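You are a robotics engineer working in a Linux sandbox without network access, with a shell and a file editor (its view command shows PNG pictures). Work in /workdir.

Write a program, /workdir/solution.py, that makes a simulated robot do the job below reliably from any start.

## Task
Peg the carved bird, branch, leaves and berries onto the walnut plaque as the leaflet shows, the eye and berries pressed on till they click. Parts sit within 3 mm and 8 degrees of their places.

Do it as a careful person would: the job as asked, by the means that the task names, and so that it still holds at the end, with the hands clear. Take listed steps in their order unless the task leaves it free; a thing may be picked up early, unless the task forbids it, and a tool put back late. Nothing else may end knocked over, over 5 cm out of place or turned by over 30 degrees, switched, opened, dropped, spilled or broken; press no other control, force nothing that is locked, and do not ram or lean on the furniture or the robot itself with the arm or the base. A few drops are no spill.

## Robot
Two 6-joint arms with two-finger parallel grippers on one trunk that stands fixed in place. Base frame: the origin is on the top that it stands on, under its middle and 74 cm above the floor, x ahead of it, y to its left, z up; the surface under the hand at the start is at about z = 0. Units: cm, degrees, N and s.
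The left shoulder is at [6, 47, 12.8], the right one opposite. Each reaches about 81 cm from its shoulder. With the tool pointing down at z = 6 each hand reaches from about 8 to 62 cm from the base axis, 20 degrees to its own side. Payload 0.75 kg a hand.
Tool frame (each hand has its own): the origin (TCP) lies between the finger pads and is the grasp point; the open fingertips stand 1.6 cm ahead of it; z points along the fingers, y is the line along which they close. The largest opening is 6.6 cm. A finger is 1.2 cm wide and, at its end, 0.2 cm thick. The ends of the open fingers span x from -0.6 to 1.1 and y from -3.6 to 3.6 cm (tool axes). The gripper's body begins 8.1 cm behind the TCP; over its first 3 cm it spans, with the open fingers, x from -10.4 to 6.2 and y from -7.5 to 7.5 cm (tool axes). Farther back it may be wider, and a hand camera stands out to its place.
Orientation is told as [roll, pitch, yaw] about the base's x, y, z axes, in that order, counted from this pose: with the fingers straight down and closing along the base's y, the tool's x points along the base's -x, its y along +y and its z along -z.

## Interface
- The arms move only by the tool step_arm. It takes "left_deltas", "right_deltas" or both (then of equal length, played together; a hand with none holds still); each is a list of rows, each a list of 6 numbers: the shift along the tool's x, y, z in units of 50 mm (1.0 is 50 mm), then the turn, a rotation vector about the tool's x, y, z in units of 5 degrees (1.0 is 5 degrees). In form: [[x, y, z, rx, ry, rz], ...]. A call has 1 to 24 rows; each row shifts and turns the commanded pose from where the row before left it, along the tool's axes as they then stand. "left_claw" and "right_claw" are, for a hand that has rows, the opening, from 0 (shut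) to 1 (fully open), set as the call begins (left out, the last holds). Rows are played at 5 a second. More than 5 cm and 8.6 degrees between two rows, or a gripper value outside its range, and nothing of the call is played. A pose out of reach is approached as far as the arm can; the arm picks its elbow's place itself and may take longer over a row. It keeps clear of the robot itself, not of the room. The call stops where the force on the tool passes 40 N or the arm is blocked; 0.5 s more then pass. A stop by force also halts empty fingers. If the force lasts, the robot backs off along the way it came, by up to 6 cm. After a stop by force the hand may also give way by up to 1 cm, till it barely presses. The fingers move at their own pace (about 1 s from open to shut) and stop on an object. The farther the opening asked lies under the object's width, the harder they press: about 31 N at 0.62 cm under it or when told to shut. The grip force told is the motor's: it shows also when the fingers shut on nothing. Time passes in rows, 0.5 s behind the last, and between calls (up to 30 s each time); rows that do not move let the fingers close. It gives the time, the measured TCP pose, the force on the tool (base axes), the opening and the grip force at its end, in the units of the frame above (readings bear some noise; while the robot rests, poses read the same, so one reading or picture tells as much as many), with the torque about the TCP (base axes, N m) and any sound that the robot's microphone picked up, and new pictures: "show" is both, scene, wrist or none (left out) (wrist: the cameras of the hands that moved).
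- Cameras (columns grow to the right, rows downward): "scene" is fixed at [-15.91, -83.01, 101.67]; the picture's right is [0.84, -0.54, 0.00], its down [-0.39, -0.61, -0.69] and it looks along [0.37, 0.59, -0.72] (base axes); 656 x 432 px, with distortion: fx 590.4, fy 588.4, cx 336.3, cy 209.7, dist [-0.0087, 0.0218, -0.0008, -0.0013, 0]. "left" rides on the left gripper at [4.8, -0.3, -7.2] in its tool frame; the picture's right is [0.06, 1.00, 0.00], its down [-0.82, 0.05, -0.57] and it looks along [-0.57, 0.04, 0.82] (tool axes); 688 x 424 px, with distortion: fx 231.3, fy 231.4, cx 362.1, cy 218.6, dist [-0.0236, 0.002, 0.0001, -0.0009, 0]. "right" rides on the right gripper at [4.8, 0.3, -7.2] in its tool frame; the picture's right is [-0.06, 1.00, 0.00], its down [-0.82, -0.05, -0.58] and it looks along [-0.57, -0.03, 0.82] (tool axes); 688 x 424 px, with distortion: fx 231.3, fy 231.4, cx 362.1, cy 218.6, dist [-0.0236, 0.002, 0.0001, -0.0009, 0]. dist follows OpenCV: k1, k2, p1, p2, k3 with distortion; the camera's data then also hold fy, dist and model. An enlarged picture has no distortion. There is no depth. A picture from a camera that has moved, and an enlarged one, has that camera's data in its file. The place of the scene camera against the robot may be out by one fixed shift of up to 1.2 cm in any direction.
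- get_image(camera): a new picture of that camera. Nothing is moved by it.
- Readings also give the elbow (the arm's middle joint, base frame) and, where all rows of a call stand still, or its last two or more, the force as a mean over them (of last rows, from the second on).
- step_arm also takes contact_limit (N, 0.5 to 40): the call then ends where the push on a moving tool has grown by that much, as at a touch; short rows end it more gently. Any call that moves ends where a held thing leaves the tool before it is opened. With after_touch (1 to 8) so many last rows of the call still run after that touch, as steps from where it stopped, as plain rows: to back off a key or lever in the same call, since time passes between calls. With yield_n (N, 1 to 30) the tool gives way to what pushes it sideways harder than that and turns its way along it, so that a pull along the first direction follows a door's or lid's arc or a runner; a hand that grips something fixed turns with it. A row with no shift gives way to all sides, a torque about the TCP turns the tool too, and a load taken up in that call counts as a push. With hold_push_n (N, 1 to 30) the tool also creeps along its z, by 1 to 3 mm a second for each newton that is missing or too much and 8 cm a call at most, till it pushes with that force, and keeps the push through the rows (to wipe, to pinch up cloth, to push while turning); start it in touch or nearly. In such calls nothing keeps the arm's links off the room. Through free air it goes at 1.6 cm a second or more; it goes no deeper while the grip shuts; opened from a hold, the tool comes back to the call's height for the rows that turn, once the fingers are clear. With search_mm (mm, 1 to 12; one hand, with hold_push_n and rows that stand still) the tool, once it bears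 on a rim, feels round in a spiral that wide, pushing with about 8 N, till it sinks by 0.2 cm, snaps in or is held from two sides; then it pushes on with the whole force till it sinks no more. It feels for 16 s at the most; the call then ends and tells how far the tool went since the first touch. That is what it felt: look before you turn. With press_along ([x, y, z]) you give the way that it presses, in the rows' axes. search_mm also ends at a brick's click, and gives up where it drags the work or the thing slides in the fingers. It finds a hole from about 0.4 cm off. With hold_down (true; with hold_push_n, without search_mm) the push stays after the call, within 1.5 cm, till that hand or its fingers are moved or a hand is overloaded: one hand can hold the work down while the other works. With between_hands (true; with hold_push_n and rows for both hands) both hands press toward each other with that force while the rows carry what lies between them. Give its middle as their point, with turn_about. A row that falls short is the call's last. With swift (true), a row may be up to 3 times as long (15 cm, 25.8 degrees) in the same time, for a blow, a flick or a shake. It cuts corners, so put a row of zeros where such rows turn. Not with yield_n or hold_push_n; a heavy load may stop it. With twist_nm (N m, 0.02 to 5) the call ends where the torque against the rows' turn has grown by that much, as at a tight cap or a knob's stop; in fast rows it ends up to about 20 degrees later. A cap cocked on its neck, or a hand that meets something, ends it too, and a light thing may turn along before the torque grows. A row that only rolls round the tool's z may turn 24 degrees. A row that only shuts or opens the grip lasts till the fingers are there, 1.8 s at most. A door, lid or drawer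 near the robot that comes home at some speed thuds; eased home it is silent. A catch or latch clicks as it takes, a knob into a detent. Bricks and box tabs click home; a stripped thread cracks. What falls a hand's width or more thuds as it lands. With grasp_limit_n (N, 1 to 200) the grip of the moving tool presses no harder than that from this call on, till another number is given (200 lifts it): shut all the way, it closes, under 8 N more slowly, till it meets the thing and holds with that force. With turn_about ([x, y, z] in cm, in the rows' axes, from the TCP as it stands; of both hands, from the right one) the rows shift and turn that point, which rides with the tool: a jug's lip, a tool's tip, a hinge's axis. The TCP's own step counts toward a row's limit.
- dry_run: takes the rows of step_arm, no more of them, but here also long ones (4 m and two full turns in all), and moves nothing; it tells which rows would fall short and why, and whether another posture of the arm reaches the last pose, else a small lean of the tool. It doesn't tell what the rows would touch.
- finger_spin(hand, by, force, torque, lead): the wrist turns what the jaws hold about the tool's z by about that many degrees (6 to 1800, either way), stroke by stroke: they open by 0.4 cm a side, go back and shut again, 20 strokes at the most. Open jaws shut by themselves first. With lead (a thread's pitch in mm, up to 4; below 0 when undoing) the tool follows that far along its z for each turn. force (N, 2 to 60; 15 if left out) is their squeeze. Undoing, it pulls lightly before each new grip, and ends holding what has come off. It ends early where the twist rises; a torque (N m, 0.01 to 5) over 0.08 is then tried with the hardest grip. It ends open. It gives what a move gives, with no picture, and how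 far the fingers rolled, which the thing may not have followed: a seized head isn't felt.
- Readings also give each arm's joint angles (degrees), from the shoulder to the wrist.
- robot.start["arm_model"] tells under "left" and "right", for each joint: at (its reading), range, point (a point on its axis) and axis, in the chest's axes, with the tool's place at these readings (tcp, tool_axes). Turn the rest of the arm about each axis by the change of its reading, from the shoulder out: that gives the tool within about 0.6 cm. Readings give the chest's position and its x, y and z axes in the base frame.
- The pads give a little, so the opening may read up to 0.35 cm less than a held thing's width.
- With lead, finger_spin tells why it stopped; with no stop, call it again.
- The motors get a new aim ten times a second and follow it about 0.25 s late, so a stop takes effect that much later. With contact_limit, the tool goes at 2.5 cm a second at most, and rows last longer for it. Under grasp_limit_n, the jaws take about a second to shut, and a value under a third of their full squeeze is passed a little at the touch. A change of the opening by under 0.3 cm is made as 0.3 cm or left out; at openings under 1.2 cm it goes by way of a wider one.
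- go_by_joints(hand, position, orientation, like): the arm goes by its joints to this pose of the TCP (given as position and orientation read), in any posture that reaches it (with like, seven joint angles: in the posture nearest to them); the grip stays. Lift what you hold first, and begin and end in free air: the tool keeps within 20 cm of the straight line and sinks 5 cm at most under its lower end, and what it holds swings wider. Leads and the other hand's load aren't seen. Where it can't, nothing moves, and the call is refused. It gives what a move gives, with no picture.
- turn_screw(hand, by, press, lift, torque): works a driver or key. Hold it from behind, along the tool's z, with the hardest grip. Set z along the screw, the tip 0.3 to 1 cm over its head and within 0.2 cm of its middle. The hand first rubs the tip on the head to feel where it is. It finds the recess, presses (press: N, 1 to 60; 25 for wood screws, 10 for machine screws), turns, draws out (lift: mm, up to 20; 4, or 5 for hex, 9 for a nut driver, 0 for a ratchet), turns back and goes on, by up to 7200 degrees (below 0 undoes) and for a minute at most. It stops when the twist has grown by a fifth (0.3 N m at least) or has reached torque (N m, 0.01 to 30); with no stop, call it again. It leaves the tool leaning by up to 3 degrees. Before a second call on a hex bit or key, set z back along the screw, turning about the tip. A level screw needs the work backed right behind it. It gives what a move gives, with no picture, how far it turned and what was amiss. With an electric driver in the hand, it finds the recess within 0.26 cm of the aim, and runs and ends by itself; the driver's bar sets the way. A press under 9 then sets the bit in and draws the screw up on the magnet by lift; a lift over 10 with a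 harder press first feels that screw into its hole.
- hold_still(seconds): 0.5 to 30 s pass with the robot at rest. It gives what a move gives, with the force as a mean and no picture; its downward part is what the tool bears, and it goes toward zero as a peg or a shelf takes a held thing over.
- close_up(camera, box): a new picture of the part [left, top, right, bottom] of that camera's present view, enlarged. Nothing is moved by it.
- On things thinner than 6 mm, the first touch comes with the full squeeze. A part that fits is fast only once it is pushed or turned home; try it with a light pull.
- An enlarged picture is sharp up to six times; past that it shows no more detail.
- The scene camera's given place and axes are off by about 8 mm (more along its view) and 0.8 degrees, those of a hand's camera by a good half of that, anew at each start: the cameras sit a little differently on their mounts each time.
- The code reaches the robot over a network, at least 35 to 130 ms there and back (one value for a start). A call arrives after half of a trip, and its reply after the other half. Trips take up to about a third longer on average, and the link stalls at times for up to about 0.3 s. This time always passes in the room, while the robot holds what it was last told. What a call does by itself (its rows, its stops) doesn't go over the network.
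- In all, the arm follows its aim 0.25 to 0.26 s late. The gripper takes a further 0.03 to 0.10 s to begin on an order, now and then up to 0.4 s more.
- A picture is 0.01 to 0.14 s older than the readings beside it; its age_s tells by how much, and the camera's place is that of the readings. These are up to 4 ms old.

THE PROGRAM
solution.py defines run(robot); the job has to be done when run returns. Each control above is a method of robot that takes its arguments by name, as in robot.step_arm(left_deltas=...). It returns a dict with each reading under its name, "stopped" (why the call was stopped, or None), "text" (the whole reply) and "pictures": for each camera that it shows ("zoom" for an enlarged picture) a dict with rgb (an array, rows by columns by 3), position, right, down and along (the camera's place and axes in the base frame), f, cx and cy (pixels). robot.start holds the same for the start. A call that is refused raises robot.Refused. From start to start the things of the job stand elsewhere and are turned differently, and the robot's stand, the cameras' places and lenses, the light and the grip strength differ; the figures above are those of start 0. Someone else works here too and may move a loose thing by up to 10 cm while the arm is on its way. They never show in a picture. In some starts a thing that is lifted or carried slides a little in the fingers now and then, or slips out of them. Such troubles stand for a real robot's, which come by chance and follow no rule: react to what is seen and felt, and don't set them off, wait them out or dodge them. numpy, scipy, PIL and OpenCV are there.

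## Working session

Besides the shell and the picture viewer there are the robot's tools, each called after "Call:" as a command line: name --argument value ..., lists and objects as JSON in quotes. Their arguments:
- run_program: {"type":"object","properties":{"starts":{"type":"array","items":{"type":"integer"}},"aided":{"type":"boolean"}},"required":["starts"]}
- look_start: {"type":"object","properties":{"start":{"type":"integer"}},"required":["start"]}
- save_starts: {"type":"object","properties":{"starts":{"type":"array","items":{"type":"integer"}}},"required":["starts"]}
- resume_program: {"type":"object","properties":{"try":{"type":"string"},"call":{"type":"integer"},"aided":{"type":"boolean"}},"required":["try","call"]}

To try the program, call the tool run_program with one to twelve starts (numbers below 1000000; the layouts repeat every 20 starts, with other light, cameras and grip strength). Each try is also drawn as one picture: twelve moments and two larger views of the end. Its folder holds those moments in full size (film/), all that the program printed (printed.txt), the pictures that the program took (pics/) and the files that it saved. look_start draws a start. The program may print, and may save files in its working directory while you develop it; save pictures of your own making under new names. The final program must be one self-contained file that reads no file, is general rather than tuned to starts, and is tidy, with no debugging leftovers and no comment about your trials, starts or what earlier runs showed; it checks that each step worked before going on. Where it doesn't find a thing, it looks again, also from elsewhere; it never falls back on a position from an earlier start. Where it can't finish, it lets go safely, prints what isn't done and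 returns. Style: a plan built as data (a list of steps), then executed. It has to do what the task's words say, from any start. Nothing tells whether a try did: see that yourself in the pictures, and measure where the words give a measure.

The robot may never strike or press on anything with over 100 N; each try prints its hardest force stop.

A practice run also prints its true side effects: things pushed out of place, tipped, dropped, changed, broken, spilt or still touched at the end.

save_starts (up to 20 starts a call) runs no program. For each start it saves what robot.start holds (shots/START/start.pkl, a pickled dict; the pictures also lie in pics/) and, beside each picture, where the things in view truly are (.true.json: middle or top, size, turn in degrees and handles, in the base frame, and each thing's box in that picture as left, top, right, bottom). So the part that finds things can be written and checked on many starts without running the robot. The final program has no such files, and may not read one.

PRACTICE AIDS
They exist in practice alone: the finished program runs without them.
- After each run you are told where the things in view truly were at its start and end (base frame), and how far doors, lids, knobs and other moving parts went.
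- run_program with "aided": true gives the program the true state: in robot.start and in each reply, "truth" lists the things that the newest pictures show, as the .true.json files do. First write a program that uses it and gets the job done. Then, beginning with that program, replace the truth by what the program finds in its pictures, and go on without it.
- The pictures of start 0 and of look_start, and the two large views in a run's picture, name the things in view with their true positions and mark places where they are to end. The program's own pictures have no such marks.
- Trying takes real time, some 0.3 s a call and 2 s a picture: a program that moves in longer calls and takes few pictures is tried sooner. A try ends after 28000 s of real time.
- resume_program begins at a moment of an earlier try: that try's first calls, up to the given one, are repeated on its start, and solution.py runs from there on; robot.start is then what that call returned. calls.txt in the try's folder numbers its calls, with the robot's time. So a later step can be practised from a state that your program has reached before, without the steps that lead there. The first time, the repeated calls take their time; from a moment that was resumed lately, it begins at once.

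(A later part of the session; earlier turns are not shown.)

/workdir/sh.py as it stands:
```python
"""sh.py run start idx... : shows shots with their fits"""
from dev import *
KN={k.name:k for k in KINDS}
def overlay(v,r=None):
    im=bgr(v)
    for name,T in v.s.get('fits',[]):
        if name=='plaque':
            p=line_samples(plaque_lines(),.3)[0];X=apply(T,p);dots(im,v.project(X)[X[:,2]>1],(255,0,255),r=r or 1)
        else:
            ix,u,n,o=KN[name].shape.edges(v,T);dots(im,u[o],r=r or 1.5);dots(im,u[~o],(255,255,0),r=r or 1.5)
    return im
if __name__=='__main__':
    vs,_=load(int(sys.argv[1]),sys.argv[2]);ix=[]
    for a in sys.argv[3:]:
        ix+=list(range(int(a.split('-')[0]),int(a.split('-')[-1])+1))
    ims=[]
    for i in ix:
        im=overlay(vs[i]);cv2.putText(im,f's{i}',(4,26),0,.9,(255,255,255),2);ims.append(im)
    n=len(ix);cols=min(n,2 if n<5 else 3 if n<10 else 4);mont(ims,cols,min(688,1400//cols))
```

```bash
cd /workdir && for s in 10 12 9; do echo == $s; grep -v "REPLY None \['hardest\|steer\|\] plaque\|\] track\|inspect\|MOVE\|DONE" runs/025_start$s/printed.txt | cut -c1-150 | awk '!/gripped/ || /[ \[-][1-9]\.[0-9].*mm/' | head -48; done
```

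```text
== 10
[3 s0 0s] fingers 0.89 [-0.   -0.57  0.1  -0.    0.    0.  ]
[5 s1 3s] fingers 0.97 [-0.25  0.06  0.84  0.    0.   -0.  ]
[57 s25 94s] survey 0 [-19.  24.] 74 leaf 42,-20 0.92; leaf 30,-21 0.90; wing 46,30 0.87; berry 47,-19 0.85; eye 49,-7 0.79; berry 49,-31 0.75; branch
[74 s27 124s] gripped 1.6 of 1.7 [-0.9  0.8  2.8]mm [ 0.   0.4 -0. ]deg
[97 s32 146s] entered branch (0, 0, 0) 0.03 [ 0.2  0.7 -0.3] [  7.4 -16.1  11.9]
[119 s36 168s] gripped 2.17 of 2.25 [0.4 0.3 1.2]mm [0.3 0.5 0.2]deg
[124 s39 173s] SETBACK the part has slid too far in the fingers
[130 s39 180s] set down 0.23 [ 1.5  0.2 10.6]
[150 s41 201s] gripped 2.17 of 2.25 [ 0.2 -0.6  1.7]mm [-0.3  0.6 -0.1]deg
[154 s43 206s] slid? 0.62 [1.9 0.6 1. ]mm [ 3.3  0.7 -0. ]deg
[172 s46 219s] entered tail (0, 0, 0) 0.89 [-0.9  0.2 -8.9] [  5.9 -10.1  15.6]
[188 s48 232s] entered tail (0, 0, 0) 0.11 [-0.4  0.1 -1.1] [ 2.5 -4.7 15.5]
[210 s51 257s] pressed -0.16 [ 1.4  3.4 20.2]
[231 s54 275s] pressed -0.31 [ 4.3  9.7 16.9]
[257 s57 299s] pressed -0.27 [ 5.1  7.4 14.7]
[280 s61 325s] gripped 4.94 of 5.03 [-0. -0.  0.]mm [-0.4  0.3  0. ]deg
[306 s66 346s] entered body (0, 0, 0) 0.03 [-1.1 -0.1 -0.3] [ 5.2 -9.2 16.4]
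[328 s70 369s] gripped 2.43 of 2.52 [0.7 0.2 0.1]mm [-0.2 -0.1  0.4]deg
[359 s75 395s] entered wing (0, 0, 0) 0.46 [ 0.3  0.3 -4.6] [ 8.2 -9.  18. ]
[380 s77 412s] entered wing (0, 0, 0) -0.08 [-0.6  0.6  0.8] [ 5.2 -9.1 14.4]
[405 s81 439s] gripped 0.87 of 1.0 [-0.9 -0.7  1.2]mm [-0.5  0.9  0.4]deg
[443 s86 470s] entered eye (0, 0, 0) -0.04 [-0.6 -2.2  0.4] [ 4.6  3.5 20.9]
[455 s86 480s] REPLY None ['heard: snap']
[455 s86 480s] pushed -0.14 [ 6.4  8.6 36.7] 1
[456 s86 482s] REPLY None ['heard: pop']
[475 s90 508s] gripped 2.2 of 2.19 [0.6 0.7 1.4]mm [-0.7 -0.2  0.3]deg
[493 s95 524s] entered leaf 1 (0, 0, 0) 0.04 [ 0.2 -0.9 -0.4] [ 4.4  6.9 16.8]
[516 s99 550s] gripped 2.2 of 2.19 [ 0.6 -0.3  1. ]mm [-0.4 -0.4 -0.4]deg
[536 s104 568s] entered leaf 2 (0, 0, 0) 0.45 [-0.4 -2.3 -4.5] [ 5.3  8.6 17.2]
[553 s106 581s] entered leaf 2 (0, 0, 0) 0.01 [-0.7 -1.9 -0.1] [ 2.8  7.7 10.2]
[571 s110 604s] gripped 2.09 of 2.14 [ 0.2 -0.4 -0.1]mm [ 0.5 -0.3 -0.3]deg
[593 s115 625s] entered leaf 3 (0, 0, 0) -0.09 [-2.   1.2  0.9] [ 1.8 -2.3 15.4]
[616 s119 648s] gripped 2.17 of 2.18 [0.2 0.  1.4]mm [-0.1  0.3  0.3]deg
[641 s124 674s] entered leaf 4 (0, 0, 0) 0.7 [-0.6 -0.8 -7. ] [ 3.6  2.  16.6]
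[665 s126 693s] entered leaf 4 (0, 0, 0) -0.05 [-0.1 -0.2  0.5] [ 0.3 -1.7 10.5]
[688 s130 717s] gripped 2.62 of 2.96 [0.3 0.2 1.2]mm [0.5 0.1 1. ]deg
[690 s131 719s] slid? 0.27 [ 0.6 -4.5  5.5]mm [-12.2   2.7   6.7]deg
[690 s131 719s] SETBACK the part was not seen between the fingers
[695 s131 725s] set down 0.32 [-1.5 -0.2 11.4]
[712 s133 748s] gripped 2.2 of 2.18 [-0.2  0.2  0.4]mm [-0.3 -0.4 -0. ]deg
[738 s138 770s] entered leaf 5 (0, 0, 0) 0.04 [-0.1  0.2 -0.4] [ 1.   5.3 17.7]
[760 s142 793s] gripped 1.48 of 1.6 [ 1.5 -0.1  0.9]mm [ 0.2 -0.6  0. ]deg
[782 s147 814s] entered berry 1 (0, 0, 0) 0.68 [-0.5 -1.  -6.8] [ 1.2  4.5 11.7]
[792 s149 822s] entered berry 1 (0, 0, 0) 0.07 [-0.6 -0.2 -0.7] [ 4.8 12.  12.6]
[795 s149 824s] REPLY None ['heard: snap']
[795 s149 824s] pushed -0.12 [ 1.2  2.8 15. ] 1
[817 s153 851s] gripped 1.48 of 1.6 [ 0.8 -0.7  2.3]mm [ 0.2  0.9 -0.4]deg
[845 s158 876s] REPLY None ['heard: snap']
== 12
[3 s0 0s] fingers 0.96 [-0.11  0.07 -0.32 -0.   -0.    0.  ]
[5 s1 3s] fingers 0.92 [ 0.37 -0.42  0.12 -0.   -0.   -0.  ]
[57 s25 92s] survey 0 [-21.  22.] 131 leaf 33,-20 0.93; leaf 24,-17 0.92; leaf 25,-29 0.89; tail 31,32 0.87; berry 33,-26 0.81; branch 49,-19 0.80; ey
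[81 s28 128s] gripped 1.72 of 1.71 [-0.1  0.8  3.2]mm [ 0.3 -0.1 -0. ]deg
[106 s33 149s] entered branch (0, 0, 0) 0.06 [-0.4 -0.8 -0.6] [ 6.1 10.6 16.9]
[128 s37 174s] gripped 2.15 of 2.25 [ 0.3 -0.4  0.4]mm [ 0.4 -0.2  0.1]deg
[133 s40 179s] SETBACK the part has slid too far in the fingers
[141 s40 188s] set down 0.0 [ 0.2  0.  12.2]
[164 s42 211s] gripped 2.18 of 2.25 [0.5 0.5 1.2]mm [-0.3  0.2  0.2]deg
[184 s47 227s] entered tail (0, 0, 0) 0.0 [-0.9  0.6 -0. ] [ 4.4 -8.6 17.5]
[207 s51 252s] gripped 4.95 of 5.03 [ 0.8 -0.3  1.1]mm [-0.3  0.2  0.2]deg
[232 s56 272s] entered body (0, 0, 0) 0.88 [-0.1  0.9 -8.8] [-2.1  4.1 14.9]
[252 s58 287s] entered body (0, 0, 0) 0.85 [-0.1  0.5 -8.5] [  7.1 -12.5  12.4]
[275 s60 305s] entered body (0.11, 0, 2) 0.91 [ 0.2  0.3 -9.1] [ 5.2 -4.8 16.7]
[302 s62 326s] entered body (-0.11, 0, -2) -0.01 [-0.1  1.   0.1] [ 4.  -7.6 17.9]
[324 s66 348s] gripped 2.44 of 2.52 [ 0.3 -0.4  1.2]mm [-0.6 -0.1 -0. ]deg
[346 s71 366s] entered wing (0, 0, 0) 0.57 [-0.1  1.  -5.7] [  9.3 -17.   15.4]
[368 s73 384s] entered wing (0, 0, 0) -0.08 [-1.  -0.2  0.8] [ 10.7 -17.5   9.2]
[390 s77 406s] gripped 0.89 of 1.0 [-0.  -0.7  0.9]mm [-0.   0.  -0.2]deg
[414 s82 426s] REPLY None ['heard: snap']
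[414 s82 426s] entered eye (0, 0, 0) -0.08 [-0.8  1.2  0.8] [ 7.2 -7.8 16. ]
[440 s86 458s] gripped 2.18 of 2.19 [-0.6  0.1  0.4]mm [-0.5 -0.2  0.4]deg
[477 s91 488s] entered leaf 1 (0, 0, 0) 0.05 [-0.8 -0.3 -0.5] [ 8.9 19.8 16.5]
[497 s95 516s] gripped 4.79 of 4.91 [-0.4 -0.   2. ]mm [ 0.3 -0.4 -0.2]deg
[505 s97 527s] set down 0.03 [ 2.6  0.2 10.8]
[527 s99 550s] gripped 2.18 of 2.19 [ 0.1 -0.5 -0. ]mm [ 0.3 -0.1  0.4]deg
[549 s104 570s] entered leaf 2 (0, 0, 0) 0.0 [ 0.  -0.3 -0. ] [ 7.  15.  11.6]
[573 s108 596s] gripped 2.18 of 2.18 [-0.8 -0.3  1. ]mm [ 0.1 -0.1  0. ]deg
[590 s113 610s] entered leaf 3 (0, 0, 0) 0.8 [-1.2 -1.  -8. ] [ 3.7  5.7 16.5]
[606 s115 622s] entered leaf 3 (0, 0, 0) 0.01 [ 0.  -0.3 -0.1] [10.9 14.1 11.6]
[630 s119 650s] gripped 4.79 of 4.91 [-0.7  0.1  0.3]mm [ 0.3 -0.1  0.3]deg
[632 s120 652s] slid? 0.52 [-0.1 -1.2  0.1]mm [ 0.3 -0.1 -0.3]deg
[639 s121 663s] set down 0.08 [-12.3 -17.7   9.7]
[659 s124 684s] gripped 4.75 of 4.91 [-0.  -1.1 -0.1]mm [ 0.6 -0.2  0.9]deg
[661 s125 686s] slid? 0.49 [-0.2  2.1 -0.4]mm [-0.2  2.1  2.2]deg
[663 s126 691s] slid? 0.48 [-3.   1.7  0. ]mm [-3.5 -1.8 -9.4]deg
[663 s126 691s] SETBACK the part was not seen between the fingers
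[670 s126 699s] set down -0.06 [-0.9  0.5  9.8]
[691 s128 725s] gripped 4.79 of 4.91 [0.2 0.2 0.3]mm [ 0.3 -0.1  0.3]deg
[699 s130 736s] set down 0.08 [-2.8  0.8  8.5]
[722 s133 761s] gripped 4.75 of 4.91 [-0.1 -0.6  0.2]mm [ 0.5 -0.   0.1]deg
[724 s134 763s] slid? 0.5 [ 1.7  3.3 -1. ]mm [ 0.1  3.9 12. ]deg
[724 s134 763s] SETBACK the part was not seen between the fingers
[731 s134 771s] set down 0.12 [ -8.  -15.7  11.1]
[741 s137 783s] around leaf at [ 27.  -20.8   2. ] yaw 50 tilt 0 0.55
[747 s140 790s] tight route -64.9
[763 s141 810s] gripped 4.79 of 4.91 [0.2 0.5 0.7]mm [-0.4 -0.2  0.5]deg
[769 s143 823s] set down 1.95 [-3.1 -2.5 24.6]
== 9
[3 s0 0s] fingers 0.99 [-0.48  0.02  0.23 -0.   -0.    0.  ]
[5 s1 3s] fingers 0.99 [-1.03 -0.06  1.26  0.    0.   -0.  ]
[57 s25 92s] survey 0 [-22.  21.] 179 leaf 24,-18 0.92; leaf 39,-18 0.92; wing 49,22 0.91; leaf 25,-31 0.82; branch 47,1 0.81; berry 45,-11 0.80; leaf
[71 s27 120s] gripped 1.6 of 1.71 [-0.6  1.2  2.3]mm [-0.3 -0.6 -0.1]deg
[93 s32 137s] entered branch (0, 0, 0) 0.87 [-0.7  1.5 -8.7] [-2.3  7.4 16.1]
[120 s34 158s] entered branch (0, 0, 0) -0.01 [-0.9  0.6  0.1] [-2.1  6.8 18.1]
[127 s36 166s] REPLY stopped in row 10 (left hand): the arm was blocked (upper arm on something outside); the commanded pose is now the measured one [
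[127 s36 166s] SETBACK the arm was stopped
[128 s36 168s] REPLY stopped in row 5 (left hand): the arm was blocked (upper arm on something outside); the commanded pose is now the measured one ['
[128 s36 168s] RECOVER FAILED the arm was stopped
[129 s36 170s] REPLY stopped in row 5 (left hand): the arm was blocked (upper arm on something outside); the commanded pose is now the measured one ['
[129 s36 170s] RECOVER FAILED the arm was stopped
[130 s36 171s] REPLY stopped in row 5 (left hand): the arm was blocked (upper arm on something outside); the commanded pose is now the measured one ['
[130 s36 171s] RECOVER FAILED the arm was stopped
[130 s36 171s] GAVE UP tail the hand cannot get clear
[147 s38 189s] gripped 4.96 of 5.03 [0.2 0.  0.5]mm [-0.1  0.2 -0.1]deg
[163 s43 202s] entered body (0, 0, 0) 0.82 [-0.2  0.2 -8.2] [ 5.1 -6.7 16.2]
[184 s45 219s] entered body (0, 0, 0) 0.03 [ 0.2  0.2 -0.3] [  9.1 -16.8  11.2]
[206 s49 244s] gripped 2.41 of 2.52 [0.4 0.7 0. ]mm [ 0.1  0.3 -0.2]deg
[232 s54 264s] entered wing (0, 0, 0) -0.07 [-0.9  1.4  0.7] [  6.2 -17.   17.3]
[254 s58 289s] gripped 0.9 of 1.0 [0.5 0.2 0.8]mm [-0.1 -0.1 -0. ]deg
[288 s63 317s] REPLY None ['heard: snap', 'hardest press of base, trunk or arm so far: 48 N', 'stops so far: 4']
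[288 s63 317s] entered eye (0, 0, 0) -0.05 [-0.7  0.7  0.5] [-7.3 12.1  8.3]
[311 s67 342s] gripped 2.18 of 2.19 [-0.6 -1.2  1.8]mm [-0.3  0.4  0.1]deg
[331 s72 361s] entered leaf 1 (0, 0, 0) 0.0 [-0.1 -0.7 -0. ] [11.1 20.4  9.5]
[355 s76 390s] gripped 2.18 of 2.19 [ 0.1 -0.8  2.1]mm [-0.1  0.  -0.1]deg
[372 s81 408s] entered leaf 2 (0, 0, 0) -0.01 [ 0.  -0.8  0.1] [ 6.9 12.1 16.3]
[391 s85 431s] gripped 2.18 of 2.18 [-0.5 -0.4  0.8]mm [ 0.2 -0.2  0.1]deg
[395 s87 435s] slid? 0.75 [ 0.1 -0.1 -0.3]mm [-0.5 -0.1  0.1]deg
[415 s90 450s] entered leaf 3 (0, 0, 0) 0.04 [-0.8  1.3 -0.4] [ 1.8  6.1 14.2]
[433 s94 470s] gripped 2.18 of 2.18 [-1.   0.6 -0.3]mm [-0.   0.2  0.1]deg
[453 s99 486s] entered leaf 4 (0, 0, 0) -0.01 [-0.2 -0.6  0.1] [ 1.2  0.4 17. ]
[479 s103 512s] gripped 2.18 of 2.19 [-1.4 -0.1  1.4]mm [ 0.1 -0.3  0.2]deg
[503 s108 536s] entered leaf 5 (0, 0, 0) 0.04 [ 0.2 -1.2 -0.4] [-3.5 -5.7 15.5]
[505 s108 537s] SETBACK a pose is out of reach
[529 s113 563s] gripped 1.44 of 1.6 [-0.3 -2.7  2.7]mm [-0.4 -0.3 -0.1]deg
[551 s118 583s] REPLY None ['heard: snap', 'hardest press of base, trunk or arm so far: 48 N', 'stops so far: 4']
[551 s118 583s] entered berry 1 (0, 0, 0) -0.04 [-0.2 -0.1  0.4] [ 4.6 10.8  9.5]
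[575 s122 610s] gripped 1.48 of 1.6 [ 0.3 -0.8  0. ]mm [-0.6 -0.7 -0. ]deg
[590 s127 624s] REPLY None ['heard: snap', 'hardest press of base, trunk or arm so far: 48 N', 'stops so far: 4']
[590 s127 624s] entered berry 2 (0, 0, 0) -0.01 [ 0.3 -0.3  0.1] [ 4.   4.8 10.6]
[618 s131 651s] gripped 1.48 of 1.6 [-0.2  0.6  0.2]mm [ 0.   0.1 -0.3]deg
[640 s136 669s] entered berry 3 (0, 0, 0) 0.09 [-0.1 -0.4 -0.9] [ 1.3  1.2 17.6]
[641 s136 670s] REPLY None ['heard: snap', 'hardest press of base, trunk or arm so far: 48 N', 'stops so far: 4']
[641 s136 670s] pushed -0.06 [-0.4 -2.6 17. ] 1
```

```bash
cd /workdir && grep -A32 "^\[43[0-9] s86" runs/025_start10/printed.txt | tail -42 | cut -c1-170 | head -44; grep -l "pop" runs/*/printed.txt
```

```text
[430 s86 460s]    steer [-0.7 -0.7 -7.1] [-0.4  0.   0.3] [-3.2 -7.2  1.7] lag [ 0.2 -1.1  0.7  0.1 -0.6 -0.1]
[431 s86 460s]    steer [-0.5 -0.9 -5.1] [-0.5  0.1  0.3] [6.9 7.8 2.8] lag [ 0.2 -1.1  0.8  0.2 -0.5 -0.1]
[432 s86 461s]    steer [-0.8 -1.  -4.1] [-0.6  0.2  0.3] [12.6 15.1  9.5] lag [ 0.2 -1.2  1.1  0.2 -0.6 -0.1]
[433 s86 462s]    steer [-0.7 -0.7 -3.7] [-0.7  0.3  0.3] [11.7 14.8  8.7] lag [ 0.2 -1.2  1.3  0.2 -0.7 -0.2]
[434 s86 463s]    steer [-0.3 -0.5 -0.8] [-0.7  0.2  0.4] [11.4 12.5  8.2] lag [ 0.2 -1.2  1.2  0.1 -0.6 -0.2]
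[435 s86 464s]    steer [-0.5 -0.8 -0.8] [-0.8  0.3  0.3] [11.  12.4 10.8] lag [ 0.2 -1.1  1.4  0.1 -0.8 -0.2]
[436 s86 465s]    steer [-0.5 -1.  -0.8] [-1.   0.4  0.3] [ 9.8 10.2 13.4] lag [ 0.2 -0.8  1.3  0.1 -0.8 -0.2]
[437 s86 465s]    steer [-0.4 -1.2 -0.7] [-1.3  0.6  0.2] [ 9.7 11.2 14. ] lag [ 0.2 -0.4  1.   0.  -0.6 -0.1]
[438 s86 466s]    steer [-0.4 -1.1 -0.9] [-1.2  0.6  0. ] [-11.4 -15.8   3.4] lag [ 0.2  0.3  0.3 -0.1  0.1  0.2]
[439 s86 467s]    steer [-0.4 -1.1 -0.9] [-0.8  0.4  0.1] [-13.  -17.5   4.4] lag [ 0.2  0.5  0.3 -0.2  0.1  0.1]
[440 s86 468s]    steer [-0.3 -1.2 -0.8] [-0.8  0.4  0.1] [-5.2 -7.  11.5] lag [ 0.2  0.6  0.6 -0.1 -0.3  0.1]
[441 s86 469s]    steer [-0.4 -1.3 -0.8] [-0.8  0.4  0.1] [-11.4 -16.2  10.8] lag [ 0.2  0.7  0.9 -0.1 -0.7 -0. ]
[442 s86 470s]    steer [-0.5 -1.4 -0.8] [-0.8  0.4  0.1] [ -6.2 -12.4  13.9] lag [ 0.2  0.8  1.3 -0.1 -1.2 -0.1]
[443 s86 470s] entered eye (0, 0, 0) -0.04 [-0.6 -2.2  0.4] [ 4.6  3.5 20.9]
[443 s86 470s]    steer [-0.6 -2.2  0.4] [-0.9  0.5  0.1] [ 4.6  3.5 20.9] lag [ 0.2  0.7  1.6 -0.1 -1.3 -0.2]
[444 s86 471s]    steer [-0.5 -2.4  0.7] [-1.2  0.7  0.1] [ 5.6  6.2 21.4] lag [ 0.1  1.   1.5 -0.1 -1.1 -0.2]
[445 s86 472s]    steer [-0.5 -2.4  0.8] [-1.2  0.8 -0.1] [-4.6 -7.  17.2] lag [ 0.1  1.5  1.  -0.2 -0.3  0.1]
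[446 s86 473s]    steer [-0.4 -2.4  0.7] [-1.   0.7 -0.1] [-10.6 -14.8  13.2] lag [ 0.1  1.8  0.7 -0.2  0.   0.1]
[447 s86 474s]    steer [-0.3 -2.4  0.8] [-0.8  0.5 -0.1] [-12.  -16.5  15.4] lag [ 0.   2.   0.8 -0.3  0.1  0.2]
[448 s86 474s]    steer [-0.4 -2.4  0.9] [-0.8  0.4 -0.1] [ 2.6  3.2 24.5] lag [ 0.   1.9  1.6 -0.3 -0.6  0.1]
[449 s86 475s]    steer [-0.3 -2.4  0.9] [-1.   0.4 -0. ] [ 9.3 10.6 27.4] lag [ 0.   2.   1.8 -0.4 -0.8 -0. ]
[450 s86 476s]    steer [-0.3 -2.6  1. ] [-1.3  0.6 -0.2] [ 7.   9.7 30.2] lag [ 0.   2.2  1.8 -0.5 -0.7  0.1]
[451 s86 477s]    steer [-0.3 -2.5  1. ] [-1.2  0.7 -0.2] [ 3.3  5.5 29.2] lag [-0.   2.7  1.3 -0.6 -0.   0.3]
[452 s86 478s]    steer [-0.3 -2.4  1. ] [-1.1  0.6  0.2] [-12.6 -13.1  21.2] lag [-0.1  3.2  0.9 -0.6  0.5  0. ]
[453 s86 478s]    steer [-0.2 -2.2  1. ] [-0.8  0.5  0.2] [-11.2 -10.5  23. ] lag [-0.1  3.5  0.8 -0.6  0.6 -0.1]
[454 s86 479s]    steer [-0.2 -2.1  1.1] [-0.7  0.5  0.2] [-1.6 -1.6 27.7] lag [-0.2  3.4  1.4 -0.5  0.  -0.2]
[455 s86 480s] REPLY None ['heard: snap']
[455 s86 480s] pushed -0.14 [ 6.4  8.6 36.7] 1
[456 s86 482s] REPLY None ['heard: pop']
[460 s87 487s] plaque 0.82 [0.4 0.9 0. ]mm [-0.5 -0.1 -0. ]deg
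[461 s88 487s] track eye 0.97 [ 1.7  0.5 -0.4]mm [ -0.3 -10.6   0.1]deg
[461 s88 487s] DONE eye
[463 s89 490s] inspect 0.99 leaf at [ 42.2 -19.6   1.8] yaw -30 tilt 0
[463 s89 490s] MOVE leaf 1 1.68 right final [-8.   0.  18.5]mm [177.3  -0.   31.3]deg 3.39
[466 s90 499s] track leaf 0.99 [0.  0.7 0.7]mm [-0.  -0.   0.2]deg
[475 s90 508s] gripped 2.2 of 2.19 [0.6 0.7 1.4]mm [-0.7 -0.2  0.3]deg
[477 s91 509s] track leaf 0.98 [-0.1  0.2 -0.1]mm [-0.1 -0.   0.2]deg
[479 s92 514s] track leaf 0.97 [-0. -0.  0.]mm [ 0.1  0.  -0.2]deg
[480 s93 514s] plaque 0.67 [-0.3  1.6  2. ]mm [-0.1 -0.1  0.1]deg
[482 s94 516s] track leaf 0.97 [ 0.  -0.   0.1]mm [ 0.  0. -0.]deg
[483 s95 516s] plaque 0.68 [-0.1  0.8  1. ]mm [-0.1 -0.1 -0.3]deg
[493 s95 524s] entered leaf 1 (0, 0, 0) 0.04 [ 0.2 -0.9 -0.4] [ 4.4  6.9 16.8]
runs/025_start10/printed.txt
```

```bash
cd /workdir && python3 sh.py 25 10 49 50 51 52 53 56 58 59 88 && grep "s4[89] \|s5[0-9] " runs/025_start10/printed.txt | cut -c1-150
```

```text
[176 s48 222s] plaque 0.91 [-0.2  0.1  0.1]mm [0.2 0.  0.1]deg
[188 s48 232s] entered tail (0, 0, 0) 0.11 [-0.4  0.1 -1.1] [ 2.5 -4.7 15.5]
[193 s49 237s] plaque 0.75 [0.1 0.1 0. ]mm [ 0.1 -0.   0.1]deg
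[194 s50 237s] track tail 0.86 [ 1.4 -0.2  3. ]mm [ 0.   0.1 -0.5]deg
[197 s51 245s] track tail 0.61 [ 0.1 -0.2  0.8]mm [-0.9  1.1  0.3]deg
[210 s51 257s] pressed -0.16 [ 1.4  3.4 20.2]
[215 s52 262s] plaque 0.83 [0.3 0.1 0.6]mm [-0.1  0.2  0.1]deg
[216 s53 262s] track tail 0.59 [ 2.2 -0.5  4.3]mm [-0.   0.1  0.7]deg
[218 s54 264s] track tail 0.77 [0.2 0.3 1.2]mm [0.1 1.1 0.4]deg
[231 s54 275s] pressed -0.31 [ 4.3  9.7 16.9]
[236 s55 282s] plaque 0.83 [ 0.6 -0.   0.4]mm [-0.2  0.2  0.2]deg
[237 s56 282s] track tail 0.59 [ 2.2 -0.5  4.3]mm [-0.   0.   0.5]deg
[239 s57 284s] track tail 0.61 [-0.1  0.6  0.4]mm [-0.   0.   0.3]deg
[257 s57 299s] pressed -0.27 [ 5.1  7.4 14.7]
[262 s58 304s] plaque 0.84 [ 0.9 -0.   0.6]mm [-0.2  0.2  0.3]deg
[263 s59 304s] track tail 0.86 [ 0.7 -0.4  1.9]mm [ 1.3 -2.3  1.5]deg
[263 s59 304s] DONE tail
```

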